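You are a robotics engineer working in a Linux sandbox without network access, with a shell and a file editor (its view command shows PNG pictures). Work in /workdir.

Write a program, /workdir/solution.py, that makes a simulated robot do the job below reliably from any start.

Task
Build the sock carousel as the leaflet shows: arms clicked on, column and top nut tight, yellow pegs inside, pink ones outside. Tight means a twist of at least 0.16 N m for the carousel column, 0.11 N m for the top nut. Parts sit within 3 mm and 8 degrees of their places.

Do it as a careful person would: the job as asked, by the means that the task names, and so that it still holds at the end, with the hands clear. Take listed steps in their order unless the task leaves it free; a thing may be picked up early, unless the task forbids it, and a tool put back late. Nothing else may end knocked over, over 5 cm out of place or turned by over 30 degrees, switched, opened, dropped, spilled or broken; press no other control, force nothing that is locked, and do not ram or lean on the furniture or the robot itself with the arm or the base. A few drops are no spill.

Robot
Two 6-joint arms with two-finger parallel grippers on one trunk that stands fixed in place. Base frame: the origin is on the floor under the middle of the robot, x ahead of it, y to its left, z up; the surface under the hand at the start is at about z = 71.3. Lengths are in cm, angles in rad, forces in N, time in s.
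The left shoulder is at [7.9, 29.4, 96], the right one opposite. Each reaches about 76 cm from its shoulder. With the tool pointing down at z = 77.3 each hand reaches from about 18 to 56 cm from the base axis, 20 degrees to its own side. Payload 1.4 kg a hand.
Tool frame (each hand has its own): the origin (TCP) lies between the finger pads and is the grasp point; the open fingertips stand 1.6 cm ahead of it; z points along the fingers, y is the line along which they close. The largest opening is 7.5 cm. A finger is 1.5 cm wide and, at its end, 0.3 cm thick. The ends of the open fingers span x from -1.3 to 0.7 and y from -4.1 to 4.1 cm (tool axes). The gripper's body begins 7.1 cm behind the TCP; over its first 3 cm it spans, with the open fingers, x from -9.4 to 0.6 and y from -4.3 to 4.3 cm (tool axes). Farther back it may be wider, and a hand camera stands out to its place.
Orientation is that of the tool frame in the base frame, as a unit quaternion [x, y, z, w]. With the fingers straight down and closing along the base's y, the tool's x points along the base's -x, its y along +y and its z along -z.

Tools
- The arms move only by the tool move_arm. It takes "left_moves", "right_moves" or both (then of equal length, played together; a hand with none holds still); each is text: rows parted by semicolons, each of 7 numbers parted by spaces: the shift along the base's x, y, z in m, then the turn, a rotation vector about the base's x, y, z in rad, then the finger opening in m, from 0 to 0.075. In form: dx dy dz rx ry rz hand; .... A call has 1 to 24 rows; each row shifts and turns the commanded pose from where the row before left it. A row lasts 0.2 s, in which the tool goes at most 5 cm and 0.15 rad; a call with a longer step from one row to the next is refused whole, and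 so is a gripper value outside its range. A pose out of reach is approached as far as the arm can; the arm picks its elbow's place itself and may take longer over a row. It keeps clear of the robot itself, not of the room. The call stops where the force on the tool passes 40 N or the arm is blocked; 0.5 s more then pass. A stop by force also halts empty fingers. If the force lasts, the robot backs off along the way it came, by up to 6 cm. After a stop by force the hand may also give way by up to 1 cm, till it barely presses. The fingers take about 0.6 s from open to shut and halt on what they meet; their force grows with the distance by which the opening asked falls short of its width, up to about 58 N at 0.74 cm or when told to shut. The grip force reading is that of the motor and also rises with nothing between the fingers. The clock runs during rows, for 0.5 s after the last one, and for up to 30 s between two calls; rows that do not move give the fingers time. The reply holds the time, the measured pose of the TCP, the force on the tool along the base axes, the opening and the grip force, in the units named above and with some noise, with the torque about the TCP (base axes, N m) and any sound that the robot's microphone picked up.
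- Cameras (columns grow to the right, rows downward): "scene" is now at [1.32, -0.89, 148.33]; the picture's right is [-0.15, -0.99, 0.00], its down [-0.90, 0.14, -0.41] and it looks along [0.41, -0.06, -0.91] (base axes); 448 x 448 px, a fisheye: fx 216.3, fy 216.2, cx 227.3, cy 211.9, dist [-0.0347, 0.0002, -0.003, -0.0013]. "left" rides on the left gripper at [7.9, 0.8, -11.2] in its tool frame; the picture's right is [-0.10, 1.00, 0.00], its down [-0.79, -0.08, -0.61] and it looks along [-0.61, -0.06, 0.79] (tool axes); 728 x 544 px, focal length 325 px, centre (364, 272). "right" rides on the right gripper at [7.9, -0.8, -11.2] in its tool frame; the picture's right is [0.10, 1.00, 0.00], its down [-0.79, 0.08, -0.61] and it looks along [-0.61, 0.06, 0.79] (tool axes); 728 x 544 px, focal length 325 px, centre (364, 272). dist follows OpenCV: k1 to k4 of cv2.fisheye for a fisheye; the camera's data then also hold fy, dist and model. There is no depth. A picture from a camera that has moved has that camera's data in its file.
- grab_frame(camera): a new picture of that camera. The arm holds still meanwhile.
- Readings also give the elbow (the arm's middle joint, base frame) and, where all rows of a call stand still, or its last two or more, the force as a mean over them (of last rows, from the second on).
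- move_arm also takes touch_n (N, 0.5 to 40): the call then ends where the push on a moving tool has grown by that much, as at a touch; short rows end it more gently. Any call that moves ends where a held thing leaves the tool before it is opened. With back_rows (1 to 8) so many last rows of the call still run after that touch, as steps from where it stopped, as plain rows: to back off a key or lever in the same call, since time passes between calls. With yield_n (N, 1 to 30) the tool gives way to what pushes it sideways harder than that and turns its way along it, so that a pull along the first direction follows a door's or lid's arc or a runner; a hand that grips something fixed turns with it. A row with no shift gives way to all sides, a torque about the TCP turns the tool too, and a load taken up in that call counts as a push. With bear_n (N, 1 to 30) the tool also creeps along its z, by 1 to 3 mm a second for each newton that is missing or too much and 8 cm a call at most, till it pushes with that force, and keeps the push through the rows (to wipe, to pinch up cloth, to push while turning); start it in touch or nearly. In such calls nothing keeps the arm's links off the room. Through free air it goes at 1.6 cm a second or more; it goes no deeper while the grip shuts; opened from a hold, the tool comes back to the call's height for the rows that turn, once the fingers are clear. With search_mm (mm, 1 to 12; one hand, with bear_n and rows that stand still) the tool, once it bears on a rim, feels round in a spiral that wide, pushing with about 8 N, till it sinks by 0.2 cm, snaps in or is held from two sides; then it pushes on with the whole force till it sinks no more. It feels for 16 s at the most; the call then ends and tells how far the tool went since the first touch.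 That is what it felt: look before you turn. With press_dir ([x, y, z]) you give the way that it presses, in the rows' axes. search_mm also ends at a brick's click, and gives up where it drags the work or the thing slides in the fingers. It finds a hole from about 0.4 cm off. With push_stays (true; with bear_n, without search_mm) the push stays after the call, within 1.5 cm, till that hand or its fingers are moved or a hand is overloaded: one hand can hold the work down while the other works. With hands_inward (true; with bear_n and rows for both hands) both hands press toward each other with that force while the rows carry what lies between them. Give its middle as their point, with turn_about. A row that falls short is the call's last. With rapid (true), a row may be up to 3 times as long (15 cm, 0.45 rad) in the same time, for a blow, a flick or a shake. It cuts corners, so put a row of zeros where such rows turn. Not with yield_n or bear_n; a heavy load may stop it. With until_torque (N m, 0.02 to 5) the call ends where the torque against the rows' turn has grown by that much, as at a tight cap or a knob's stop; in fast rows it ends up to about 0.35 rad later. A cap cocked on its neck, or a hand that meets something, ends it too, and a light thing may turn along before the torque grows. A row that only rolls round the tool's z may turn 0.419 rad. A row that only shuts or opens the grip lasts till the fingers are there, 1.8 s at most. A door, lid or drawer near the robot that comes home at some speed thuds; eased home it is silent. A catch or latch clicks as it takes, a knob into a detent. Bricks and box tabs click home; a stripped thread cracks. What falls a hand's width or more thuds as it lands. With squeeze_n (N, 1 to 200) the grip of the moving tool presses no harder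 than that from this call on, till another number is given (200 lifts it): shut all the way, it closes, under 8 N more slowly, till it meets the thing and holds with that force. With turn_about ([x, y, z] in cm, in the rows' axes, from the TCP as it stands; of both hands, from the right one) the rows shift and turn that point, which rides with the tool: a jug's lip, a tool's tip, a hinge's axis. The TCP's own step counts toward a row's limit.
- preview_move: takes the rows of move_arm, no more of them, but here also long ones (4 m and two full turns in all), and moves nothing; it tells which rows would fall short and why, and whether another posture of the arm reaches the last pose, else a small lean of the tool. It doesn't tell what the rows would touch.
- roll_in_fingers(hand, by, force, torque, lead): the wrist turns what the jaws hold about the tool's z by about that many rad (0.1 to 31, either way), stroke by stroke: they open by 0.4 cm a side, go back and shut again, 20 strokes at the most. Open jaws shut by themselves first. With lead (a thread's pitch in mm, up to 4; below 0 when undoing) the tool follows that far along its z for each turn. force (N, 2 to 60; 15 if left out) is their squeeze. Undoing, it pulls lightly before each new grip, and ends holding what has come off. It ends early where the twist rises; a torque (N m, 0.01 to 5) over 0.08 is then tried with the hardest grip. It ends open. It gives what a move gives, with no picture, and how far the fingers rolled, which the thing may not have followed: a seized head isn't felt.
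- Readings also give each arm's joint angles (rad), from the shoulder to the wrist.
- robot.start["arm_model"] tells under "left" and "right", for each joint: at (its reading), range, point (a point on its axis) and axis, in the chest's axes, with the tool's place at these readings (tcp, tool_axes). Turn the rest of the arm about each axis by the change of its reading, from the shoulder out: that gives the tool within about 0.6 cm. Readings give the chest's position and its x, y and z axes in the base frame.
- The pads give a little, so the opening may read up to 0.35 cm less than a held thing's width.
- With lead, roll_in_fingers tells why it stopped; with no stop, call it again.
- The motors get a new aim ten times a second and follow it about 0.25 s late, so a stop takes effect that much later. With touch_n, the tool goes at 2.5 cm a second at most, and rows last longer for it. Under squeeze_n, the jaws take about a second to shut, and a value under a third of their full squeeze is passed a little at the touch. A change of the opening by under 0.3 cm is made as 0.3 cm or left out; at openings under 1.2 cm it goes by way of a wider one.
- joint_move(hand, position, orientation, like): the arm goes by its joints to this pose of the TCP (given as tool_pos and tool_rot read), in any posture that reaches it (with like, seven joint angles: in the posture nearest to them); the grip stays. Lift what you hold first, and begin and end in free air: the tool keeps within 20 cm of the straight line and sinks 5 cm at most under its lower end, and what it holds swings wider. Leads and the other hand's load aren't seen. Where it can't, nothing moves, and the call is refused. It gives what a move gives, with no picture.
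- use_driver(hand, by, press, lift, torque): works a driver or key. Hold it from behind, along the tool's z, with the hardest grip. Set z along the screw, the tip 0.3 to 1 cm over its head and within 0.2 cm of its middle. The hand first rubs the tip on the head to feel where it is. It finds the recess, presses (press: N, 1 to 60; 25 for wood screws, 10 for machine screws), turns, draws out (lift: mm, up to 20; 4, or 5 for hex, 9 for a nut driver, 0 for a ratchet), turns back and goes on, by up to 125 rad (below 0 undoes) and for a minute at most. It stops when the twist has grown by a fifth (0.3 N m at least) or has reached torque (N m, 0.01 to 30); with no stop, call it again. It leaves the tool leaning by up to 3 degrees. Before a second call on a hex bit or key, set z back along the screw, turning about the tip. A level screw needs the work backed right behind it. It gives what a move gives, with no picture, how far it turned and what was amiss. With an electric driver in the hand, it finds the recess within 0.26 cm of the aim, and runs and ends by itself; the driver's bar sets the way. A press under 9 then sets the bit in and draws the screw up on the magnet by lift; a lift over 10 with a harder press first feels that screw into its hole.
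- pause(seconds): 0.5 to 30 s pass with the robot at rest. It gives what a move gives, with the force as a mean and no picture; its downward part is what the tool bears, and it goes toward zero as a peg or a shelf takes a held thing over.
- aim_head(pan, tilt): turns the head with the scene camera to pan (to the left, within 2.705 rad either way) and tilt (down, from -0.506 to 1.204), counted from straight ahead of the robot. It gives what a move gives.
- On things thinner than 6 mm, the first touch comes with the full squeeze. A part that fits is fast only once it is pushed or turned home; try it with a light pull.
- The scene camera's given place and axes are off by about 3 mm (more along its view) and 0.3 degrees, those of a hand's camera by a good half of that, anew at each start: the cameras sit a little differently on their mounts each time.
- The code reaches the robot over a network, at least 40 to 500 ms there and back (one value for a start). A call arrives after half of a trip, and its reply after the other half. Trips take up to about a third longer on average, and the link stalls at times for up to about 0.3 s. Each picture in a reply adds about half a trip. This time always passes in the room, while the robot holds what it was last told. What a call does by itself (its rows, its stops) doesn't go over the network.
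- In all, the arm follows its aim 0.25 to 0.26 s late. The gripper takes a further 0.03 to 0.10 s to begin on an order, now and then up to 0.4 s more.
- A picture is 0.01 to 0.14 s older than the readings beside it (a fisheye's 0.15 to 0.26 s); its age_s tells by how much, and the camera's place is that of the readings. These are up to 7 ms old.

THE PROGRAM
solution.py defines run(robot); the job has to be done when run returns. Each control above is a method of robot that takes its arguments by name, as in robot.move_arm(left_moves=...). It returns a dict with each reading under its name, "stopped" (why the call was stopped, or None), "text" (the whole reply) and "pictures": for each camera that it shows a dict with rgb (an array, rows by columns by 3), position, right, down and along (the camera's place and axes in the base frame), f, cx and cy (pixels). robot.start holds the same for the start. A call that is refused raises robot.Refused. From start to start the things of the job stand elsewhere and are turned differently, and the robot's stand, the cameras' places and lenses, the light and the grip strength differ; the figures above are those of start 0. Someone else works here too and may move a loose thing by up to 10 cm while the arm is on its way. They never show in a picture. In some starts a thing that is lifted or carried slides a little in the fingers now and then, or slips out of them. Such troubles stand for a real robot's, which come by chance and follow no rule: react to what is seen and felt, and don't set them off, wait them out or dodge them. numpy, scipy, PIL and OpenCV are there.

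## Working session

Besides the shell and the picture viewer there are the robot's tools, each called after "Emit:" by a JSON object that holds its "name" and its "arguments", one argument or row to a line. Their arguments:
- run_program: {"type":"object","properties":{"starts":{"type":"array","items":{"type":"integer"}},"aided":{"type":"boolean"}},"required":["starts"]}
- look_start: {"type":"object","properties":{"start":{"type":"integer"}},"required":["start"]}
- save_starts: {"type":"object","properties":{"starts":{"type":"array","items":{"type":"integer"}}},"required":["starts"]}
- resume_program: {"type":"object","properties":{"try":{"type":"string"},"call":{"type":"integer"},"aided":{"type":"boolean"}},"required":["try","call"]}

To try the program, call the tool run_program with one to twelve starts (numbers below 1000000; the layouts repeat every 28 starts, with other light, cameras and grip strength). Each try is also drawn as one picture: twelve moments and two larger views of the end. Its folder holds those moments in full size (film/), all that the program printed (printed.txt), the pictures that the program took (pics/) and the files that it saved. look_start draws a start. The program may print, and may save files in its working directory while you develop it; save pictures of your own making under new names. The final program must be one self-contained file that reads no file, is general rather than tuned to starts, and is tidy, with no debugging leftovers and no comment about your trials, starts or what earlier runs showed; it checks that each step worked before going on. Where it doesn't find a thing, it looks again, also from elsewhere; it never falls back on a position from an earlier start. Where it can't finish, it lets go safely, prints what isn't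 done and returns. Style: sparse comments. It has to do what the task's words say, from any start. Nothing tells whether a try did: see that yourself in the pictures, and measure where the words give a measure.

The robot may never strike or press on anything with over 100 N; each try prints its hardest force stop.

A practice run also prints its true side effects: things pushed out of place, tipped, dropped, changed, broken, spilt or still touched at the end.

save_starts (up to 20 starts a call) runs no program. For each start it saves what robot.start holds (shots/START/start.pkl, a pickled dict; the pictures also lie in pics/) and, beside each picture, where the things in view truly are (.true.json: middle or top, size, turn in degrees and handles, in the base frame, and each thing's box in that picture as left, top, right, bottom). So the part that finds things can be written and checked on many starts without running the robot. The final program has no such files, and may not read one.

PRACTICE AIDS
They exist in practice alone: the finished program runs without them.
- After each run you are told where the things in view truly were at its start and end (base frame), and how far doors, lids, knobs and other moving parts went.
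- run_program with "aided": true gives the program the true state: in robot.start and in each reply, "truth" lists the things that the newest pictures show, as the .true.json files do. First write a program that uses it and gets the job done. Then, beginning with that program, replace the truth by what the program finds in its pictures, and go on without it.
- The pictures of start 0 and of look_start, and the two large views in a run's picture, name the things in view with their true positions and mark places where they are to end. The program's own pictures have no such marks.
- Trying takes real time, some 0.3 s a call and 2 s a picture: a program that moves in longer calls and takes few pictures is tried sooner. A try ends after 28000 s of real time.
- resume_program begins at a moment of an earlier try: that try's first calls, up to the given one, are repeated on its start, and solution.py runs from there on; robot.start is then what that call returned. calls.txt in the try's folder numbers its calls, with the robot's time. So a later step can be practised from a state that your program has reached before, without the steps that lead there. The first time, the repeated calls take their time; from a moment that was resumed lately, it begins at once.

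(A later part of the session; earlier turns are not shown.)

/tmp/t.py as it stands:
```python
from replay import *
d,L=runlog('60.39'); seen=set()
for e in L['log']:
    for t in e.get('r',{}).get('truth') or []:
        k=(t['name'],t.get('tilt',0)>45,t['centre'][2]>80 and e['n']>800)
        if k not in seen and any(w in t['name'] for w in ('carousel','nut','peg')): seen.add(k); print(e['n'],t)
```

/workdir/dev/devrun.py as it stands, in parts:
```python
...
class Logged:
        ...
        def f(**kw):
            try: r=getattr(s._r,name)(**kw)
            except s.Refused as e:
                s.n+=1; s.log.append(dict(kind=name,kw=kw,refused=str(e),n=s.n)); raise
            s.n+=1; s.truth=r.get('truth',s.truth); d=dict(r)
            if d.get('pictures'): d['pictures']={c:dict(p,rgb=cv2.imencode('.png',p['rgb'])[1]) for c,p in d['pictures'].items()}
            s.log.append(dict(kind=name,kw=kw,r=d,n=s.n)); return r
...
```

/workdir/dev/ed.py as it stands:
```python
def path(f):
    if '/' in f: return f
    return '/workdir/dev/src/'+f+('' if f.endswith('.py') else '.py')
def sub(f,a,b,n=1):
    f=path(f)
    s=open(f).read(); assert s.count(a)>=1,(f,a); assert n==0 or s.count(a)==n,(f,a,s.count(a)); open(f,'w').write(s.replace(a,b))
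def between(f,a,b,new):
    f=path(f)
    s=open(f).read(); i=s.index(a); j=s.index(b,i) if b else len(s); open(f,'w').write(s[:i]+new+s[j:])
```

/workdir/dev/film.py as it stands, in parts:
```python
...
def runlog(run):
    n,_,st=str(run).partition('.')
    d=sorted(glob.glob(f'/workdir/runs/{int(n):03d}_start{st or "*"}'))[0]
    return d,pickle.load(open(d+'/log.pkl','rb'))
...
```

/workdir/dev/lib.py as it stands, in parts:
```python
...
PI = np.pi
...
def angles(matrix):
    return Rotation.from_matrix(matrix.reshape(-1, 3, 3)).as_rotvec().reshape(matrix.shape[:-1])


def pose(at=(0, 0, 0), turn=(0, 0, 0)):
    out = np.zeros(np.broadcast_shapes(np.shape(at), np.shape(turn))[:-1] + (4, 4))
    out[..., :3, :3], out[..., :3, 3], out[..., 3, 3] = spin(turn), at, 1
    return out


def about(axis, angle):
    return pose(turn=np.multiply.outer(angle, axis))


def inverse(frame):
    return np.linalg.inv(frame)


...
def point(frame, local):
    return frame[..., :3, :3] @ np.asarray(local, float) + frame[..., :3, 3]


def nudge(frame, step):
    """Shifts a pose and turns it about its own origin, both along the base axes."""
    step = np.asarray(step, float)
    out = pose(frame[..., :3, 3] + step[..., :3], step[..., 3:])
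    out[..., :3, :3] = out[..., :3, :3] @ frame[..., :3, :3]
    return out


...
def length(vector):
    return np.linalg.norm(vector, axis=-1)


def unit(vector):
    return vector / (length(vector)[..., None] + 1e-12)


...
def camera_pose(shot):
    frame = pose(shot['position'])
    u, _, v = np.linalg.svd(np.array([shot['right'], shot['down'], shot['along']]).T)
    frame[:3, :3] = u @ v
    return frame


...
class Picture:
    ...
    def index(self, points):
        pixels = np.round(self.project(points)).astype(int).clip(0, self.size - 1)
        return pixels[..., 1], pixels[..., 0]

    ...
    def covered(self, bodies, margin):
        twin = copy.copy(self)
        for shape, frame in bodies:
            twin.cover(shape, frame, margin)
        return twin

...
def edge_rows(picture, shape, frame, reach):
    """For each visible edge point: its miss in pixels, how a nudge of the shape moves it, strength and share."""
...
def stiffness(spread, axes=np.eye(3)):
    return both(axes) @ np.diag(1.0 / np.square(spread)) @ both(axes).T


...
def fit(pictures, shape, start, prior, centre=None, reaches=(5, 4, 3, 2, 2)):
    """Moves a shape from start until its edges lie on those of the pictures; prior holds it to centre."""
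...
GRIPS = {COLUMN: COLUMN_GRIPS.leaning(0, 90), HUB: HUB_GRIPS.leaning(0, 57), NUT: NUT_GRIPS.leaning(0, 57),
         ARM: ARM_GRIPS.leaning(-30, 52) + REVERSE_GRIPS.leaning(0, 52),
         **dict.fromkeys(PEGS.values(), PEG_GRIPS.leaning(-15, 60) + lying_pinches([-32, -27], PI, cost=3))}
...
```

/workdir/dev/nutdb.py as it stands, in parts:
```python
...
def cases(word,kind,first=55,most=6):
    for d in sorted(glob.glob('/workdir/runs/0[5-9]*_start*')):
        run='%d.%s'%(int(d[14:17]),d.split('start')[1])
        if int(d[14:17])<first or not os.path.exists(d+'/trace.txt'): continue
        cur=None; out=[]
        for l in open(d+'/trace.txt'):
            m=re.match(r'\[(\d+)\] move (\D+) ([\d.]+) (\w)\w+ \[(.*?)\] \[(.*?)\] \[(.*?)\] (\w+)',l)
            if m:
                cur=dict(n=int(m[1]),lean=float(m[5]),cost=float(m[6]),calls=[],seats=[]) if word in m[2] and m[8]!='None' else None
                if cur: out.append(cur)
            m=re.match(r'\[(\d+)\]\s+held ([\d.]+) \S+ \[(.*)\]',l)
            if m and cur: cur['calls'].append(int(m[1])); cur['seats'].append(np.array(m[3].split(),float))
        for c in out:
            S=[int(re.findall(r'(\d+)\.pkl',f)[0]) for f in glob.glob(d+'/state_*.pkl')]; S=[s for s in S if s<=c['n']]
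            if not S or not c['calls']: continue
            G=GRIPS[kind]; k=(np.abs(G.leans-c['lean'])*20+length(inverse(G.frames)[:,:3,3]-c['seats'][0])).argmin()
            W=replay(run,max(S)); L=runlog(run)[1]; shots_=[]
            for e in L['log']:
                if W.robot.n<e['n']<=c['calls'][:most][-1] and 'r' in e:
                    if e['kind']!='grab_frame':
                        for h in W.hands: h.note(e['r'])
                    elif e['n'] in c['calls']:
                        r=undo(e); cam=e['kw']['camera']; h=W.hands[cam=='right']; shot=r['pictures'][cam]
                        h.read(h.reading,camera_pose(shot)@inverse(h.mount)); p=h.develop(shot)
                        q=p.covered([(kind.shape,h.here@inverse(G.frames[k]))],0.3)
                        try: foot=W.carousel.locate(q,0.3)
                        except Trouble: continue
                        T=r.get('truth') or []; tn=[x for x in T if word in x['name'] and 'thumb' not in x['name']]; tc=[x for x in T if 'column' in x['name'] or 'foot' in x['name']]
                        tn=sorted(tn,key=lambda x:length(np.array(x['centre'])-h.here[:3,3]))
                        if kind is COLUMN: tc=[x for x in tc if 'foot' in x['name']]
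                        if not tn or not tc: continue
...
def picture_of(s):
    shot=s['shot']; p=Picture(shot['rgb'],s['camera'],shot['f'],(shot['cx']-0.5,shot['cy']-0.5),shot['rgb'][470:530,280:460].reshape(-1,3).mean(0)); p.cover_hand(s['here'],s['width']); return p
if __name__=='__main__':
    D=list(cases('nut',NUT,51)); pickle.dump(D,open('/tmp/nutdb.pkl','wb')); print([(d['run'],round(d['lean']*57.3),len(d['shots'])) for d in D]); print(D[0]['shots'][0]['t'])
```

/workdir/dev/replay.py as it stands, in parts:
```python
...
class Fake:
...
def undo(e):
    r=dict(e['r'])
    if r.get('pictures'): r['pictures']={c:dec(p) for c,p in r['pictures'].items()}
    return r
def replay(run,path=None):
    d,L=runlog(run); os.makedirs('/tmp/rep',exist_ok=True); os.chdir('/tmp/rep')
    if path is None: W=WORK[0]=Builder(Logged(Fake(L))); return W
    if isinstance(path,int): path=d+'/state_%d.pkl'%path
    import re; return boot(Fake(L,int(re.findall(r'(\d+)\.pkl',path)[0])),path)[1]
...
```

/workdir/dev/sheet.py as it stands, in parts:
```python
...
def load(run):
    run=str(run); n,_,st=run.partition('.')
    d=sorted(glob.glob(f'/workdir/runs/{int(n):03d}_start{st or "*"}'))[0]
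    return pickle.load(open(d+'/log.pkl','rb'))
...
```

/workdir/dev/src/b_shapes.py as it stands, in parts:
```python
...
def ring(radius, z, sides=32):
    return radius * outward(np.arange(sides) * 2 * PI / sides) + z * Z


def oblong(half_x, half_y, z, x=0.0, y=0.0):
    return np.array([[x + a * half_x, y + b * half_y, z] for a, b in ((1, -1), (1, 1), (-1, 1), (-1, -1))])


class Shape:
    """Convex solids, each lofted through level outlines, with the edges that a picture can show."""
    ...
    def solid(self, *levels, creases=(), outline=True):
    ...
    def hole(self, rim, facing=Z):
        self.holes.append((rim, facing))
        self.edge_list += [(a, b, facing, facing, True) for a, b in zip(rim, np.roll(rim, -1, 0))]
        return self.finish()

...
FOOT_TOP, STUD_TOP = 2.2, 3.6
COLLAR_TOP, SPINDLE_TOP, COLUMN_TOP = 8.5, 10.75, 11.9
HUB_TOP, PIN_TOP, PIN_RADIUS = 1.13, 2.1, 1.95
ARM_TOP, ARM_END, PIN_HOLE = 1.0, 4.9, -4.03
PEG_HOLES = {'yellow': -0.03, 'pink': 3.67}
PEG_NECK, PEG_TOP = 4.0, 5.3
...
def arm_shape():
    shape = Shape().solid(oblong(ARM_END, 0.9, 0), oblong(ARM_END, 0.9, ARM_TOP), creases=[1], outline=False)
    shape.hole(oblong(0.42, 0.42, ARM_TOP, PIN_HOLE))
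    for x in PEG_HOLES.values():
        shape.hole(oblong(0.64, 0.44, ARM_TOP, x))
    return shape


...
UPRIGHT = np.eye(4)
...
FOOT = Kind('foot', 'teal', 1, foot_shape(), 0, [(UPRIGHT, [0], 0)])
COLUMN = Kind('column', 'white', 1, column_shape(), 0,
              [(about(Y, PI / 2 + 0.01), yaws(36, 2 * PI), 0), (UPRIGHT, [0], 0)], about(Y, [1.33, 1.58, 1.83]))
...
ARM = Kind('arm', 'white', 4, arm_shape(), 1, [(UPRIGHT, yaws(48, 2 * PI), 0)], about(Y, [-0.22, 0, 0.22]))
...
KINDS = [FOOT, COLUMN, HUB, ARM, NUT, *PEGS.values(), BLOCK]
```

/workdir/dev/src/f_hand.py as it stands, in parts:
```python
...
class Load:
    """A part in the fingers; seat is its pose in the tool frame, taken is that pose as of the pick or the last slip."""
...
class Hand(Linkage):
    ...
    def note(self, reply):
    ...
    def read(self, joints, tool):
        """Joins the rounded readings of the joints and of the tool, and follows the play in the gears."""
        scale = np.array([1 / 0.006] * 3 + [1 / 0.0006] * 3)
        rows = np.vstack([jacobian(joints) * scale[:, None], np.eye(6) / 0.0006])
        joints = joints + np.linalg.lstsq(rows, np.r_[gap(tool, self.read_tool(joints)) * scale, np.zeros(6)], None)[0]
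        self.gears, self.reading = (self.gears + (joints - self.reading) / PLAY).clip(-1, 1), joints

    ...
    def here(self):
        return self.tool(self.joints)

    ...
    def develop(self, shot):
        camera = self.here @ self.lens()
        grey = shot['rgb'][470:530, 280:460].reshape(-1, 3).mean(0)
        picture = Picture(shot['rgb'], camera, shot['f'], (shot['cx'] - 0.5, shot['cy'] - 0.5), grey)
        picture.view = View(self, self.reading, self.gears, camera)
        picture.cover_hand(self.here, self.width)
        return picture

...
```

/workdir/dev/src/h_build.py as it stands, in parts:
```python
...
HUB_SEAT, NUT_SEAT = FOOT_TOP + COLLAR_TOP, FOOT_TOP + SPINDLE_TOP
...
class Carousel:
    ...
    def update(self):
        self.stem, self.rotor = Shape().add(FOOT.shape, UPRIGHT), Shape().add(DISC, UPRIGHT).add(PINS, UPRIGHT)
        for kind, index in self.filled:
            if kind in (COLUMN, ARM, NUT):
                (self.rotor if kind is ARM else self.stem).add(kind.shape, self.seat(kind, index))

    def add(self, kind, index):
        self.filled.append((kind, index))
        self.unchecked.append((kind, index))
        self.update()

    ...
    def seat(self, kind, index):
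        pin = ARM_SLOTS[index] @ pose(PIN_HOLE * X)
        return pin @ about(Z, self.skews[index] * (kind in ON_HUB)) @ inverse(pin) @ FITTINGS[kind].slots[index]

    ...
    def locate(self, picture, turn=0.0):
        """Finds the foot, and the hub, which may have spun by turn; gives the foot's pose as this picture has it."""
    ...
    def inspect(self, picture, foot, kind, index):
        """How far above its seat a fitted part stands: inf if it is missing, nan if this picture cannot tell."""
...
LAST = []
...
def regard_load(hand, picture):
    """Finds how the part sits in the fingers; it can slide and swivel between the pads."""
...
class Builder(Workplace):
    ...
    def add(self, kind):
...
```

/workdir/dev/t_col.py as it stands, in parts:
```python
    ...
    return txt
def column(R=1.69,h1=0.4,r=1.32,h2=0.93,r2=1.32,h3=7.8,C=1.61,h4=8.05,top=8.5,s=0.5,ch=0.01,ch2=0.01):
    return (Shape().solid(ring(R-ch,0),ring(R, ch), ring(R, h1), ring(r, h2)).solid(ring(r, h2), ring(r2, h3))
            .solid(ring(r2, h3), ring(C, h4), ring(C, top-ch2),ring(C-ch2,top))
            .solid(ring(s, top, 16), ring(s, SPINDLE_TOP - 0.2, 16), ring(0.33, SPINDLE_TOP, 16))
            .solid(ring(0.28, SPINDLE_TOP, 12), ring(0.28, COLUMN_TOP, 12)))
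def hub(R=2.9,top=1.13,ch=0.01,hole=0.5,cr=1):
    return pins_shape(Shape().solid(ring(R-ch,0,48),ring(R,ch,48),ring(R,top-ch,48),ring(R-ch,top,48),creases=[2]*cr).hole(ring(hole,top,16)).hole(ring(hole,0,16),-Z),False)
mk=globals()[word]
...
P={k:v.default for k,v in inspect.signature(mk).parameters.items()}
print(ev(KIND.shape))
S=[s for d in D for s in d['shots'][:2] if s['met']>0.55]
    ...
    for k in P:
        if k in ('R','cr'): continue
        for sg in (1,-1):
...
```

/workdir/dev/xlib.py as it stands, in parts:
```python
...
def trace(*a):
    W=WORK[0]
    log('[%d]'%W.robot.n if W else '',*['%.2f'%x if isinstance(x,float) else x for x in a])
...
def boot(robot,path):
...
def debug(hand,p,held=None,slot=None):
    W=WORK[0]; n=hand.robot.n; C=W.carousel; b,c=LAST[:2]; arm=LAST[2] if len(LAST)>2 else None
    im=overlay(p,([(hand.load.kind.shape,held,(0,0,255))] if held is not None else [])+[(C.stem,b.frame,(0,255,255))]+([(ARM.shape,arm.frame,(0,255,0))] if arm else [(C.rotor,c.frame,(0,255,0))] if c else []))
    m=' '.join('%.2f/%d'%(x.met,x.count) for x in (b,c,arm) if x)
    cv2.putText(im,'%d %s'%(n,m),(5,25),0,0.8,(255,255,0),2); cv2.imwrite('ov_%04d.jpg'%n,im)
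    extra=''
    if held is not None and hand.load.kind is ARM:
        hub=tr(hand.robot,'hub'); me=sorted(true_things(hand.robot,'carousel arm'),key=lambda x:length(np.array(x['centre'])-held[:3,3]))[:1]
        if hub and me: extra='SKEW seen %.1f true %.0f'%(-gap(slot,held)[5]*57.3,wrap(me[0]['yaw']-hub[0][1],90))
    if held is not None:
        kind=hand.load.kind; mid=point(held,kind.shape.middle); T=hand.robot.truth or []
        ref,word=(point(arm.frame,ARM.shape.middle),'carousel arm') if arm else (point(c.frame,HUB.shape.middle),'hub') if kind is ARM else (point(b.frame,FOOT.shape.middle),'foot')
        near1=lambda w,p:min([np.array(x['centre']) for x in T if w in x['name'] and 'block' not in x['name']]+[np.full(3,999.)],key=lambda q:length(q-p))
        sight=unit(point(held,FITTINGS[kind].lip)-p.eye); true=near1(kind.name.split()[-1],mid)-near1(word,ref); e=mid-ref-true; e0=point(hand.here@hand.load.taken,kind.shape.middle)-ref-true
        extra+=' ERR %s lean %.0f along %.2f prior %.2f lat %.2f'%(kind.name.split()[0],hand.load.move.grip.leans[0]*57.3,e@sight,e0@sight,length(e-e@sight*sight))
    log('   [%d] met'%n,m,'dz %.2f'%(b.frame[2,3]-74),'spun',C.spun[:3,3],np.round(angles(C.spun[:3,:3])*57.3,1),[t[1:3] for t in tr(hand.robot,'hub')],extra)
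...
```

```bash
cd /workdir && sed -i "s/if k in ('R','cr')/if k in ('R','cr','C','top')/; s/def column(R=1.69,h1=0.4/def column(R=1.7,h1=0.55/; s/C=1.61/C=1.6/" dev/t_col.py && dev/py dev/t_col.py column; awk -F'[][]' '$2>=266 && $2<=380' runs/060_start41/trace.txt | grep -v " held " | cut -c1-210 | head -90
```

```text
met 0.694 along 0.14 (p50 0.14 p80 1.30) lat 0.11 tilt 0.7 | met 0.774 along -0.03 (p50 0.08 p80 0.16) lat 0.06 tilt 0.8 | 
0.7045012818165318
0.725 {'R': 1.7, 'h1': 0.49, 'r': 1.32, 'h2': 0.87, 'r2': 1.32, 'h3': 7.86, 'C': 1.6, 'h4': 7.87, 'top': 8.5, 's': 0.5, 'ch': 0.01, 'ch2': 0.01}
0.751 {'R': 1.7, 'h1': 0.49, 'r': 1.32, 'h2': 0.9, 'r2': 1.29, 'h3': 7.86, 'C': 1.6, 'h4': 7.87, 'top': 8.5, 's': 0.5, 'ch': 0.01, 'ch2': 0.01}
0.754 {'R': 1.7, 'h1': 0.49, 'r': 1.32, 'h2': 0.9, 'r2': 1.29, 'h3': 7.86, 'C': 1.6, 'h4': 7.87, 'top': 8.5, 's': 0.5, 'ch': 0.01, 'ch2': 0.01}
0.754 {'R': 1.7, 'h1': 0.49, 'r': 1.32, 'h2': 0.9, 'r2': 1.29, 'h3': 7.86, 'C': 1.6, 'h4': 7.87, 'top': 8.5, 's': 0.5, 'ch': 0.01, 'ch2': 0.01}
0.757 {'R': 1.7, 'h1': 0.49, 'r': 1.31, 'h2': 0.9, 'r2': 1.3, 'h3': 7.86, 'C': 1.6, 'h4': 7.87, 'top': 8.5, 's': 0.5, 'ch': 0.02, 'ch2': 0.01}
met 0.744 along 0.01 (p50 0.11 p80 1.30) lat 0.08 tilt 0.5 | met 0.813 along -0.04 (p50 0.08 p80 0.14) lat 0.06 tilt 0.5 | 
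   [266] met 0.93/25 0.91/201 dz -0.02 spun [-0.03  0.01  0.13] [  2.1   3.8 -86.6] [(-86.0, 4)] 
[266] move arm 3.50 right [0.7] [0.24] [1.8] 2 [ 60.71 -11.02  74.49]
[270] confirm arm 0.99 102.00 0.86 1.00 [-0.08 -0.08  0.07  0.    0.    0.  ] [ 0.01  0.   -0.  ]
[273] confirm arm 0.99 120.00 0.77 1.00 [-0.06  0.09  0.02  0.    0.    0.  ] [-0.05 -0.01  0.02]
[274] pick miss [ 0.13 -0.03  0.06 -0.   -0.    0.  ]
   [278] met 0.80/54 0.77/343 dz 0.05 spun [ 0.04 -0.13  0.22] [  3.4   2.7 -86.3] [(-86.0, 4)] SKEW seen -0.0 true -1 ERR arm lean 40 along -0.19 prior -0.20 lat 0.08
[278]    miss [  0.14 -10.6   -3.34  -0.63  -0.17   8.51]
   [280] met 0.87/61 0.75/351 dz 0.03 spun [ 0.04 -0.12  0.29] [  3.1   2.8 -86.2] [(-86.0, 4)] SKEW seen -0.1 true -1 ERR arm lean 40 along -0.32 prior -0.30 lat 0.04
[280]    miss [ 6.54  1.08 -1.68 -0.09 -0.26 -0.81]
   [286] met 0.81/58 0.77/376 dz 0.04 spun [ 0.05 -0.2   0.32] [  3.3   2.7 -86.2] [(-86.0, 4)] SKEW seen -1.5 true -2 ERR arm lean 40 along -0.20 prior -0.22 lat 0.10
[286]    miss [-0.95  1.69 -0.13 -0.2   0.08 -0.75]
   [290] met 0.81/61 0.74/370 dz 0.03 spun [ 0.05 -0.2   0.32] [  3.3   2.8 -86.3] [(-86.0, 4)] SKEW seen -0.3 true -1 ERR arm lean 40 along -0.23 prior -0.23 lat 0.05
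[290]    miss [ 1.03 -0.35  0.01 -0.08  0.    0.39]
[291] dip 0.44 [-0.9 -2.8  0.2] [([27.6, 29.6, 87.5], 93.0, 3, 86.7)]
   [292] met 0.82/71 0.82/384 dz -0.02 spun [ 0.04 -0.16  0.17] [ -0.1   0.1 -86. ] [(-86.0, 0)] SKEW seen -0.6 true -1 ERR arm lean 40 along -0.13 prior -0.13 lat 0.04
[292] sunk 0.07 [ 0.01 -0.04  0.01] [-0.03 -0.17 -0.07]
   [294] met 0.77/67 0.79/381 dz 0.06 spun [ 0.04 -0.2   0.19] [ -0.2   0.3 -85.9] [(-86.0, 0)] SKEW seen -0.6 true -1 ERR arm lean 40 along -0.14 prior -0.14 lat 0.03
[294]    miss [ 4.17 -0.34  1.67  0.02  1.44  0.5 ]
   [300] met 0.87/69 0.70/364 dz -0.01 spun [-0.   -0.06  0.24] [  2.8   2.7 -85.6] [(-86.0, 4)] SKEW seen 0.5 true 0 ERR arm lean 40 along -0.27 prior -0.29 lat 0.10
[300]    miss [ 0.13  0.54  0.81 -0.1  -1.41 -0.63]
   [305] met 0.86/72 0.76/362 dz 0.04 spun [ 0.03 -0.09  0.29] [  3.2   2.7 -85.8] [(-86.0, 4)] SKEW seen 0.0 true 0 ERR arm lean 40 along -0.13 prior -0.16 lat 0.11
[305]    miss [-1.83 -0.51  0.95 -0.39 -1.43  0.41]
   [310] met 0.79/67 0.78/362 dz -0.05 spun [-0.01 -0.12  0.26] [  2.3   2.3 -85.4] [(-85.0, 3)] SKEW seen 1.4 true 1 ERR arm lean 40 along -0.20 prior -0.23 lat 0.08
[310]    miss [ 0.57  0.42 -0.27  0.27 -1.07 -0.9 ]
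   [315] met 0.81/64 0.78/363 dz 0.03 spun [-0.01 -0.1   0.17] [  2.5   2.6 -85.4] [(-85.0, 3)] SKEW seen 2.5 true 2 ERR arm lean 40 along -0.28 prior -0.26 lat 0.05
[315]    miss [ 0.14 -0.87 -0.41  0.24 -0.95 -0.27]
[316] dip 0.17 [-3.7 -8.1  1.7] [([27.3, 30.1, 87.4], 97.0, 1, 86.8)]
   [317] met 0.83/66 0.82/378 dz 0.02 spun [ 0.03 -0.04  0.1 ] [ -1.4  -1.4 -85.4] [(-85.0, 2)] SKEW seen 2.6 true 2 ERR arm lean 40 along -0.20 prior -0.19 lat 0.11
[317] sunk -0.06 [-0.01  0.06 -0.02] [-0.07  0.24  0.06]
   [319] met 0.75/52 0.73/363 dz -0.06 spun [ 0.02 -0.04  0.14] [ -0.6  -0.1 -85.4] [(-86.0, 0)] SKEW seen 2.6 true 3 ERR arm lean 40 along -0.18 prior -0.17 lat 0.08
[319]    miss [-6.32 -0.05 -2.29  0.58  0.83 -0.95]
   [325] met 0.86/70 0.77/373 dz -0.02 spun [ 0.02 -0.07  0.15] [ -0.4  -0.3 -85.5] [(-86.0, 0)] SKEW seen -1.8 true -2 ERR arm lean 40 along -0.15 prior -0.18 lat 0.04
[325]    miss [-3.44  1.51 -0.32 -0.4   0.12 -0.5 ]
   [330] met 0.79/63 0.75/371 dz -0.03 spun [ 0.02 -0.08  0.16] [ -0.6   0.3 -85.4] [(-86.0, 0)] SKEW seen 0.9 true 1 ERR arm lean 40 along -0.18 prior -0.21 lat 0.02
[330]    miss [-3.64  2.15 -0.15  0.34  0.14 -2.05]
   [335] met 0.82/74 0.76/369 dz 0.01 spun [ 0.03 -0.05  0.14] [ -0.5  -0.3 -85.5] [(-86.0, 0)] SKEW seen -0.6 true -1 ERR arm lean 40 along -0.12 prior -0.15 lat 0.07
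[335]    miss [-0.6  -0.69 -0.04 -0.34 -0.05  0.79]
[336] dip 0.17 [-3.  -7.8  2.6] [([27.6, 29.8, 87.2], 94.0, 1, 86.6)]
   [337] met 0.84/82 0.80/367 dz 0.01 spun [ 0.04 -0.09  0.12] [ -0.9  -0.9 -85.4] [(-86.0, 1)] SKEW seen -0.6 true 0 ERR arm lean 40 along -0.16 prior -0.19 lat 0.13
[337] sunk 0.07 [ 0.02 -0.08  0.03] [-0.04 -0.06 -0.07]
   [339] met 0.80/69 0.77/362 dz -0.02 spun [ 0.01 -0.    0.25] [  3.    3.  -85.4] [(-86.0, 5)] SKEW seen -0.6 true 0 ERR arm lean 40 along -0.15 prior -0.17 lat 0.04
[339]    miss [ 1.    0.18 -0.12 -0.43 -1.9   0.1 ]
   [344] met 0.77/67 0.77/362 dz -0.06 spun [-0.   -0.08  0.28] [  3.3   3.1 -85.4] [(-86.0, 5)] SKEW seen 2.4 true 3 ERR arm lean 40 along -0.19 prior -0.22 lat 0.04
[344]    miss [ 1.21 -0.86  0.2   0.   -1.89 -0.25]
   [349] met 0.86/64 0.77/379 dz -0.02 spun [ 0.02 -0.06  0.26] [  3.4   2.7 -85.6] [(-86.0, 4)] SKEW seen -1.5 true -1 ERR arm lean 40 along -0.17 prior -0.19 lat 0.06
[349]    miss [-1.18  0.3   0.22  0.21 -0.02  0.32]
   [354] met 0.83/47 0.77/370 dz 0.06 spun [ 0.01 -0.05  0.17] [  3.5   2.8 -85.4] [(-86.0, 4)] SKEW seen -2.9 true -3 ERR arm lean 40 along -0.21 prior -0.22 lat 0.11
[354]    miss [-0.14  0.21  0.35 -0.1   0.02  0.97]
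[355] dip 0.21 [-0.1 -2.9  3.1] [([27.8, 29.9, 87.6], 91.0, 4, 86.8)]
   [356] met 0.73/51 0.80/384 dz 0.06 spun [-0.   -0.    0.06] [ -0.7  -0.8 -85.5] [(-86.0, 1)] SKEW seen -2.8 true -3 ERR arm lean 40 along -0.21 prior -0.23 lat 0.12
[356] sunk -0.05 [-0.01  0.1  -0.03] [-0.02  0.04  0.05]
   [358] met 0.73/42 0.79/376 dz -0.04 spun [ 0.04 -0.09  0.29] [  3.5   2.9 -85.7] [(-86.0, 5)] SKEW seen -2.6 true -3 ERR arm lean 40 along -0.24 prior -0.25 lat 0.09
[358]    miss [-7.49 -0.02  0.06 -0.03 -0.02  1.01]
   [365] met 0.84/54 0.78/371 dz -0.07 spun [ 0.03 -0.15  0.31] [  3.8   2.9 -85.8] [(-86.0, 5)] SKEW seen 2.7 true 3 ERR arm lean 40 along -0.23 prior -0.24 lat 0.14
[365]    miss [-2.65 -2.29 -0.05  0.47  0.17  0.76]
   [370] met 0.86/62 0.78/372 dz 0.04 spun [ 0.03 -0.09  0.21] [  3.6   3.2 -86. ] [(-86.0, 5)] SKEW seen -0.1 true 0 ERR arm lean 40 along -0.15 prior -0.16 lat 0.04
[370]    miss [-0.33 -0.4   0.34  0.17 -0.05  0.35]
[371] dip 0.91 [ 0.  -1.4  2.9] [([27.6, 29.5, 87.0], 94.0, 3, 86.2)]
   [372] met 0.81/78 0.80/380 dz 0.05 spun [ 0.02 -0.11  0.18] [  2.8   2.5 -85.7] [(-85.0, 3)] SKEW seen -0.4 true -1 ERR arm lean 40 along -0.20 prior -0.21 lat 0.07
[372] sunk 0.78 [ 0.04 -0.22  0.07] [-0.   -0.23 -0.78]
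[372] square [ 0.    0.    0.   -0.03 -0.05  1.01] [ 0.  -1.4  2.9]
[373] push 6 [-1.5 -1.   8.9] 
[374] push 12 [0.5 3.2 9.9] snap
   [376] met 0.78/79 0.78/403 dz 0.00 spun [ 0.02 -0.09  0.07] [ -0.2   0.  -85.7] [(-86.0, 0)] SKEW seen -0.4 true 0 ERR arm lean 40 along -0.15 prior -0.15 lat 0.03
[376] skew [-1.31  0.   -0.45  0.  ]
[376] seated [-0.4 -1.3  1.6] [([27.6, 29.6, 86.7], 94.0, 3, 85.9)]
   [380] met 0.82/22 0.89/331 dz -0.01 spun [ 0.02 -0.01  0.18] [  0.    0.1 -85.6] [(-86.0, 0)] 
[380] inspect arm 2 0.02 met 0.99 121.00 colour 0.98 0.94
[380] move arm 2.74 left [0.] [0.] [1.8] 1 [41.83  7.09 74.5 ]
```

```bash
cd /workdir && cat > /tmp/e.py <<'EOF'
from ed import *
between('b_shapes',"    return (Shape().solid(ring(1.69, 0)","            .solid(ring(0.5, COLLAR_TOP, 16)","""    return (Shape().solid(ring(1.7, 0), ring(1.7, 0.5), ring(1.31, 0.9))
            .solid(ring(1.31, 0.9), ring(1.3, 7.87))
            .solid(ring(1.6, 7.87), ring(1.6, COLLAR_TOP))
""")
EOF
dev/py /tmp/e.py; cat > dev/rotdb.py <<'EOF'
from nutdb import *
def gen(runs):
    for d in sorted(glob.glob('/workdir/runs/0[5-9]*_start*')):
        run='%d.%s'%(int(d[14:17]),d.split('start')[1])
        if int(d[14:17]) not in runs or not os.path.exists(d+'/trace.txt'): continue
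        cur=None; out=[]; L=runlog(run)[1]
        for l in open(d+'/trace.txt'):
            m=re.match(r'\[(\d+)\] move (\D+) ([\d.]+) (\w)\w+ \[(.*?)\] \[(.*?)\] \[(.*?)\] (\w+)',l)
            if m:
                cur=dict(n=int(m[1]),lean=float(m[5]),index=m[8],calls=[],seats=[]) if 'arm' in m[2] and m[8]!='None' else None
                if cur: out.append(cur)
            m=re.match(r'\[(\d+)\]\s+held ([\d.]+) \S+ \[(.*)\]',l)
            if m and cur: cur['calls'].append(int(m[1])); cur['seats'].append(np.array(m[3].split(),float))
            m=re.match(r'\s+\[(\d+)\] met.*spun \[(.*?)\] \[(.*?)\]',l)
            if m and cur and cur['calls'] and int(m[1])==cur['calls'][-1]: cur['spun']=pose(np.array(m[2].split(),float),np.radians(np.array(m[3].split(),float)))
            if '] dip' in l: cur=None
        for c in out:
            S=[int(re.findall(r'(\d+)\.pkl',f)[0]) for f in glob.glob(d+'/state_*.pkl')]; S=[s for s in S if s<=c['n']]
            if not S or 'spun' not in c: continue
            G=GRIPS[ARM]; k=(np.abs(G.leans-c['lean'])*20+length(inverse(G.frames)[:,:3,3]-c['seats'][0])).argmin()
            W=boot(Fake(L,max(S)),d+'/state_%d.pkl'%max(S))[1]; C=W.carousel; C.update(); C.spun=c['spun']
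            for e in L['log']:
                if max(S)<e['n']<=c['calls'][-1] and 'r' in e:
                    if e['kind']!='grab_frame':
                        for h in W.hands: h.note(e['r'])
                    elif e['n']==c['calls'][-1]:
                        r=undo(e); cam=e['kw']['camera']; h=W.hands[cam=='right']; shot=r['pictures'][cam]
                        h.read(h.reading,camera_pose(shot)@inverse(h.mount)); p=h.develop(shot); seat=inverse(G.frames[k]); h.load=Load(ARM,pose(c['seats'][-1],angles(seat[:3,:3])),seat,1.8,None)
                        met=regard_load(h,p); held=h.here@h.load.seat
                        try: foot=C.locate(p.covered([(ARM.shape,held)],0.1),0.1)
                        except Trouble: continue
                        T=r.get('truth') or []; tn=sorted([x for x in T if 'carousel arm' in x['name']],key=lambda x:length(np.array(x['centre'])-held[:3,3])); tc=[x for x in T if 'hub' in x['name']]
                        if tn and tc and met>0.7 and LAST[1].met>0.55: yield dict(run=run,n=e['n'],lean=c['lean'],index=int(c['index']),shot=shot,here=h.here,camera=p.camera,width=h.width,arm=tn[0],hub=tc[0],foot=foot,rotor=LAST[1].frame,held=held,taken=h.load.taken,filled=list(C.filled),skews=getattr(C,'skews',np.zeros(4)).copy(),spun=C.spun)
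if __name__=='__main__':
    import replay as R; R.trace=lambda *a:None
    D=list(gen(eval(sys.argv[1]))); [d.update(filled=[(KINDS.index(k),i) for k,i in d['filled']]) for d in D]; pickle.dump(D,open(sys.argv[2],'wb')); print(len(D),[round(d['lean']*57.3) for d in D])
EOF
(dev/py dev/rotdb.py "[60,56]" /tmp/rot1.pkl 2>&1 | tail -3 & dev/py dev/rotdb.py "[58,59]" /tmp/rot2.pkl 2>&1 | tail -3; wait)
```

```text
45 [10, 20, 30, 20, 0, 30, 0, 0, 10, 10, 10, 10, 10, 0, 0, 0, 0, 10, 0, 30, 10, 10, 40, 10, 20, 30, 30, 0, 0, 0, 30, 30, 10, -15, 10, 10, 0, 40, 0, 30, 20, 40, 30, -15, 20]
43 [20, 10, 30, 20, 20, 10, 20, 10, 20, 20, 20, 0, -15, 20, -15, 0, 10, 20, 30, 30, 0, 20, 20, 40, 10, 10, 0, 0, -30, 20, 0, 0, 20, 20, 0, 20, 10, 10, 10, 20, 40, 20, 46]
```

```bash
cd /workdir && cat > dev/t_rot.py <<'EOF'
from nutdb import *
import inspect
D=pickle.load(open('/tmp/rot1.pkl','rb'))+pickle.load(open('/tmp/rot2.pkl','rb'))
STEM=Shape().add(FOOT.shape,UPRIGHT).add(COLUMN.shape,pose(FOOT_TOP*Z))
for s in D: s['p']=picture_of(s); s['q']=s['p'].covered([(ARM.shape,s['held'])],0.1); s['r']=s['q'].covered([(STEM,s['foot'])],-0.02)
def arm(pin=-4.03,ph=0.42,y=-0.03,k=3.67,hx=0.64,hy=0.44,w=0.9,end=4.9):
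    shape = Shape().solid(oblong(end, w, 0), oblong(end, w, 1), creases=[1], outline=False).hole(oblong(ph, ph, 1, pin))
    for x in (y,k): shape.hole(oblong(hx, hy, 1, x))
    return shape
def rotor(s,top=1.2,pt=2.1,pr=1.95,pw=0.38,ch=0.1,cw=0.1,hole=0.55,az=1.2,out=5.98,R=2.9):
    sh=Shape().solid(ring(R, 0, 48), ring(R, top, 48), creases=[1]).hole(ring(hole, top, 16))
    for x, y, _ in ring(pr, 0, 4): sh.solid(oblong(pw, pw, top, x, y), oblong(pw, pw, pt - ch, x, y),oblong(pw-cw, pw-cw, pt, x, y), creases=[0, 1])
    for k,i in s['filled']:
        if KINDS[k] is ARM: sh.add(ARM.shape,about(Z,i*PI/2)@pose([out-4.03,0,az],s['skews'][i]*Z)@pose(4.03*X))
    return sh
mode=sys.argv[1]; mk=globals()[mode]
P={k:v.default for k,v in inspect.signature(mk).parameters.items() if k!='s'}
prior=stiffness([.2,.2,.2,.05,.05,.05]); S=D[::2]
def score(P,keep=False):
    tot=0
    for s in S:
        sh,p,key=(arm(**P),s['p'],'held') if mode=='arm' else (rotor(s,**P),s['r'],'rotor')
        r=fit([p],sh,s[key],prior,reaches=(2,2))
        miss,_,st,share=edge_rows(p,sh,r.frame,2); tot+=(share*np.minimum(st/15,1)*np.exp(-(miss/0.6)**2/2)).sum()/share.sum()
        if keep: s[key]=r.frame
    return tot/len(S)
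score(P,True); best=score(P,True); print(best)
for step in (0.04,0.02,0.01,0.01):
    for k in P:
        if k in ('R','end'): continue
        for sg in (1,-1):
            while True:
                Q=dict(P); Q[k]=round(P[k]+sg*step,3)
                if k[0]=='c' and Q[k]<0.005: break
                v=score(Q)
                if v>best+0.0005: best,P=v,Q
                else: break
    best=score(P,True); print(round(best,3),P,flush=True)
EOF
(timeout 560 dev/py dev/t_rot.py arm > /tmp/c.txt 2>&1 & timeout 560 dev/py dev/t_rot.py rotor > /tmp/h.txt 2>&1; wait); cat /tmp/c.txt /tmp/h.txt
```

```text
0.8274991994902167
0.83 {'pin': -4.03, 'ph': 0.42, 'y': -0.03, 'k': 3.71, 'hx': 0.64, 'hy': 0.44, 'w': 0.9, 'end': 4.9}
0.869 {'pin': -4.05, 'ph': 0.44, 'y': -0.01, 'k': 3.71, 'hx': 0.66, 'hy': 0.46, 'w': 0.9, 'end': 4.9}
0.874 {'pin': -4.05, 'ph': 0.43, 'y': -0.01, 'k': 3.7, 'hx': 0.66, 'hy': 0.46, 'w': 0.9, 'end': 4.9}
0.875 {'pin': -4.05, 'ph': 0.43, 'y': -0.02, 'k': 3.7, 'hx': 0.66, 'hy': 0.46, 'w': 0.9, 'end': 4.9}
0.7460077222105818
0.758 {'top': 1.12, 'pt': 2.06, 'pr': 1.99, 'pw': 0.38, 'ch': 0.1, 'cw': 0.1, 'hole': 0.51, 'az': 1.2, 'out': 5.98, 'R': 2.9}
0.766 {'top': 1.12, 'pt': 2.06, 'pr': 1.99, 'pw': 0.4, 'ch': 0.08, 'cw': 0.1, 'hole': 0.51, 'az': 1.2, 'out': 6.0, 'R': 2.9}
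0.78 {'top': 1.12, 'pt': 2.06, 'pr': 1.96, 'pw': 0.4, 'ch': 0.09, 'cw': 0.1, 'hole': 0.51, 'az': 1.2, 'out': 5.99, 'R': 2.9}
0.78 {'top': 1.12, 'pt': 2.07, 'pr': 1.96, 'pw': 0.4, 'ch': 0.09, 'cw': 0.1, 'hole': 0.51, 'az': 1.2, 'out': 5.99, 'R': 2.9}
```

```bash
cd /workdir && cat > /tmp/e.py <<'EOF'
from ed import *
sub('b_shapes',"1.0, 4.9, -4.03","1.0, 4.9, -4.05")
sub('b_shapes',"{'yellow': -0.03, 'pink': 3.67}","{'yellow': 0.0, 'pink': 3.7}")
sub('b_shapes',"oblong(0.42, 0.42, ARM_TOP, PIN_HOLE)","oblong(0.43, 0.43, ARM_TOP, PIN_HOLE)")
sub('b_shapes',"oblong(0.64, 0.44, ARM_TOP, x)","oblong(0.66, 0.46, ARM_TOP, x)")
EOF
dev/py /tmp/e.py
python3 - <<'EOF'
s=open('/workdir/dev/t_rot.py').read()
s=s.replace("def rotor(s,top=1.2,pt=2.1,pr=1.95,pw=0.38,ch=0.1,cw=0.1,hole=0.55,az=1.2,out=5.98,R=2.9):","def rotor(s,top=1.2,pt=2.1,pr=1.95,pw=0.4,ch=0.1,cw=0.1,hole=0.53,az=1.2,out=6.0,R=2.9,c1=0.01,c2=0.01,cr=(),pc=(0,1)):")
s=s.replace("ring(R, 0, 48), ring(R, top, 48), creases=[1])","ring(R-c1,0,48),ring(R, c1, 48), ring(R, top-c2, 48),ring(R-c2,top,48), creases=cr)").replace("4.03","4.05").replace("creases=[0, 1]","creases=pc")
s=s[:s.index("score(P,True); best")]+'''
def ev(P):
    rows=[]
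    for s in D:
        sh=rotor(s,**P); seat=s['foot']@pose(HUB_SEAT*Z); n=len(s['filled'])-2
        pr=stiffness([.1,.1,.1,*[0.03 if n else 0.003]*2,0.04]); f=s['rotor']
        r=fit([s['r']],sh,f,pr,nudge(f,np.r_[seat[:3,3]-f[:3,3],0,0,0]),(3,2,2))
        e=point(s['held'],0.5*Z)-point(r.frame,1.05*Z)-(np.array(s['arm']['centre'])-s['hub']['centre']); sight=unit(point(s['held'],-4*X)-s['p'].eye)
        rows.append([s['lean']*57.3,r.met,e@sight,length(e-e@sight*sight),e[2]])
    r=np.array(rows)
    return ' | '.join('met %.3f along %.2f±%.2f lat %.2f z %.2f'%(r[m,1].mean(),r[m,2].mean(),r[m,2].std(),r[m,3].mean(),r[m,4].mean()) for m in (r[:,0]<15,abs(r[:,0]-20)<5,r[:,0]>25))
for s in D: s['held']=fit([s['p']],ARM.shape,s['held'],prior,reaches=(2,2)).frame
for kw in eval(sys.argv[2]): print(kw,'%.3f'%score(dict(P,**kw)),ev(dict(P,**kw)),flush=True)
'''
open('/workdir/dev/t_rot2.py','w').write(s)
EOF
(dev/py dev/t_rot2.py rotor "[dict(top=1.13,az=1.13,pw=.38,cr=[2]),dict(top=1.12,cr=[2]),dict(),dict(c2=.06),dict(c2=.1),dict(c1=.06,c2=.06),dict(c1=.1,c2=.1)]" > /tmp/c.txt 2>&1 & dev/py dev/t_rot2.py rotor "[dict(c1=.06,c2=.06,cr=[1]),dict(c1=.06,c2=.06,cr=[2]),dict(c2=.1,cr=[1]),dict(c2=.06,pc=[1]),dict(c2=.06,pc=[2]),dict(c2=.06,pc=[]),dict(c2=.06,ch=.05,cw=.05,pc=[1])]" > /tmp/h.txt 2>&1; wait); cat /tmp/c.txt /tmp/h.txt
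```

```text
{'top': 1.13, 'az': 1.13, 'pw': 0.38, 'cr': [2]} 0.762 met 0.846 along -0.09±0.14 lat 0.07 z 0.07 | met 0.866 along -0.08±0.07 lat 0.07 z 0.04 | met 0.882 along -0.10±0.06 lat 0.08 z 0.02
{'top': 1.12, 'cr': [2]} 0.790 met 0.865 along -0.13±0.15 lat 0.07 z 0.11 | met 0.881 along -0.11±0.07 lat 0.06 z 0.07 | met 0.892 along -0.13±0.06 lat 0.07 z 0.07
{} 0.798 met 0.875 along -0.14±0.15 lat 0.07 z 0.12 | met 0.880 along -0.12±0.07 lat 0.07 z 0.09 | met 0.920 along -0.14±0.06 lat 0.07 z 0.09
{'c2': 0.06} 0.804 met 0.881 along -0.13±0.15 lat 0.07 z 0.12 | met 0.900 along -0.11±0.06 lat 0.07 z 0.08 | met 0.925 along -0.14±0.06 lat 0.07 z 0.08
{'c2': 0.1} 0.805 met 0.878 along -0.12±0.15 lat 0.07 z 0.11 | met 0.896 along -0.11±0.06 lat 0.07 z 0.07 | met 0.925 along -0.13±0.06 lat 0.07 z 0.08
{'c1': 0.06, 'c2': 0.06} 0.806 met 0.880 along -0.13±0.15 lat 0.07 z 0.11 | met 0.895 along -0.10±0.06 lat 0.07 z 0.08 | met 0.924 along -0.12±0.06 lat 0.07 z 0.08
{'c1': 0.1, 'c2': 0.1} 0.798 met 0.876 along -0.12±0.15 lat 0.07 z 0.11 | met 0.883 along -0.09±0.06 lat 0.06 z 0.07 | met 0.908 along -0.10±0.07 lat 0.07 z 0.07
{'c1': 0.06, 'c2': 0.06, 'cr': [1]} 0.805 met 0.880 along -0.13±0.15 lat 0.07 z 0.11 | met 0.892 along -0.10±0.06 lat 0.07 z 0.08 | met 0.924 along -0.12±0.06 lat 0.07 z 0.08
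{'c1': 0.06, 'c2': 0.06, 'cr': [2]} 0.794 met 0.866 along -0.13±0.15 lat 0.07 z 0.11 | met 0.879 along -0.10±0.07 lat 0.06 z 0.08 | met 0.903 along -0.11±0.06 lat 0.07 z 0.07
{'c2': 0.1, 'cr': [1]} 0.805 met 0.878 along -0.12±0.15 lat 0.07 z 0.11 | met 0.897 along -0.11±0.06 lat 0.06 z 0.07 | met 0.925 along -0.13±0.06 lat 0.07 z 0.08
{'c2': 0.06, 'pc': [1]} 0.804 met 0.881 along -0.13±0.15 lat 0.07 z 0.12 | met 0.900 along -0.11±0.06 lat 0.07 z 0.08 | met 0.925 along -0.14±0.06 lat 0.07 z 0.08
{'c2': 0.06, 'pc': [2]} 0.788 met 0.865 along -0.13±0.15 lat 0.07 z 0.11 | met 0.883 along -0.11±0.06 lat 0.07 z 0.08 | met 0.920 along -0.14±0.06 lat 0.07 z 0.08
{'c2': 0.06, 'pc': []} 0.803 met 0.879 along -0.13±0.15 lat 0.07 z 0.12 | met 0.890 along -0.11±0.06 lat 0.07 z 0.08 | met 0.929 along -0.14±0.06 lat 0.07 z 0.08
{'c2': 0.06, 'ch': 0.05, 'cw': 0.05, 'pc': [1]} 0.806 met 0.880 along -0.13±0.15 lat 0.07 z 0.12 | met 0.890 along -0.12±0.06 lat 0.07 z 0.09 | met 0.919 along -0.14±0.06 lat 0.07 z 0.08
```

```bash
cd /workdir && python3 - <<'EOF'
s=open('/workdir/dev/t_col.py').read()
s=s.replace("creases=[2]*cr","creases=cr")
s=s[:s.index("print(ev(KIND.shape))")]+'''
for kw in eval(sys.argv[2]): print(kw,ev(hub(top=1.2,hole=.54,**kw)),flush=True)
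'''
open('/tmp/t.py','w').write(s)
EOF
(dev/py /tmp/t.py hub "[dict(ch=.06,cr=[]),dict(ch=.06,cr=[3]),dict(ch=.06,cr=[2]),dict(ch=.03,cr=[3]),dict(ch=.03,cr=[])]" > /tmp/c.txt 2>&1 & dev/py dev/t_rot2.py rotor "[dict(c1=.06,c2=.06,cr=[3]),dict(c1=.04,c2=.04,cr=[3]),dict(c1=.04,c2=.04,pc=[1])]" > /tmp/h.txt 2>&1; wait); cat /tmp/c.txt /tmp/h.txt
```

```text
{'ch': 0.06, 'cr': []} met 0.852 along -0.01 (p50 0.03 p80 0.10) lat 0.05 tilt 0.3 | met 0.793 along -0.06 (p50 0.09 p80 0.19) lat 0.09 tilt 0.4 | 
{'ch': 0.06, 'cr': [3]} met 0.831 along -0.02 (p50 0.03 p80 0.09) lat 0.05 tilt 0.3 | met 0.795 along -0.10 (p50 0.10 p80 0.19) lat 0.07 tilt 0.4 | 
{'ch': 0.06, 'cr': [2]} met 0.832 along -0.02 (p50 0.03 p80 0.09) lat 0.05 tilt 0.3 | met 0.674 along -0.10 (p50 0.10 p80 0.32) lat 0.08 tilt 0.3 | 
{'ch': 0.03, 'cr': [3]} met 0.823 along 0.03 (p50 0.05 p80 0.09) lat 0.05 tilt 0.3 | met 0.775 along -0.09 (p50 0.09 p80 0.19) lat 0.07 tilt 0.4 | 
{'ch': 0.03, 'cr': []} met 0.850 along 0.02 (p50 0.05 p80 0.08) lat 0.05 tilt 0.3 | met 0.779 along -0.05 (p50 0.08 p80 0.20) lat 0.06 tilt 0.5 | 
{'c1': 0.06, 'c2': 0.06, 'cr': [3]} 0.789 met 0.862 along -0.12±0.15 lat 0.07 z 0.10 | met 0.887 along -0.09±0.06 lat 0.06 z 0.07 | met 0.901 along -0.11±0.06 lat 0.07 z 0.07
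{'c1': 0.04, 'c2': 0.04, 'cr': [3]} 0.787 met 0.868 along -0.13±0.15 lat 0.07 z 0.12 | met 0.878 along -0.11±0.06 lat 0.07 z 0.08 | met 0.907 along -0.13±0.06 lat 0.07 z 0.08
{'c1': 0.04, 'c2': 0.04, 'pc': [1]} 0.806 met 0.881 along -0.13±0.15 lat 0.07 z 0.12 | met 0.893 along -0.11±0.06 lat 0.07 z 0.08 | met 0.923 along -0.13±0.06 lat 0.07 z 0.08
```

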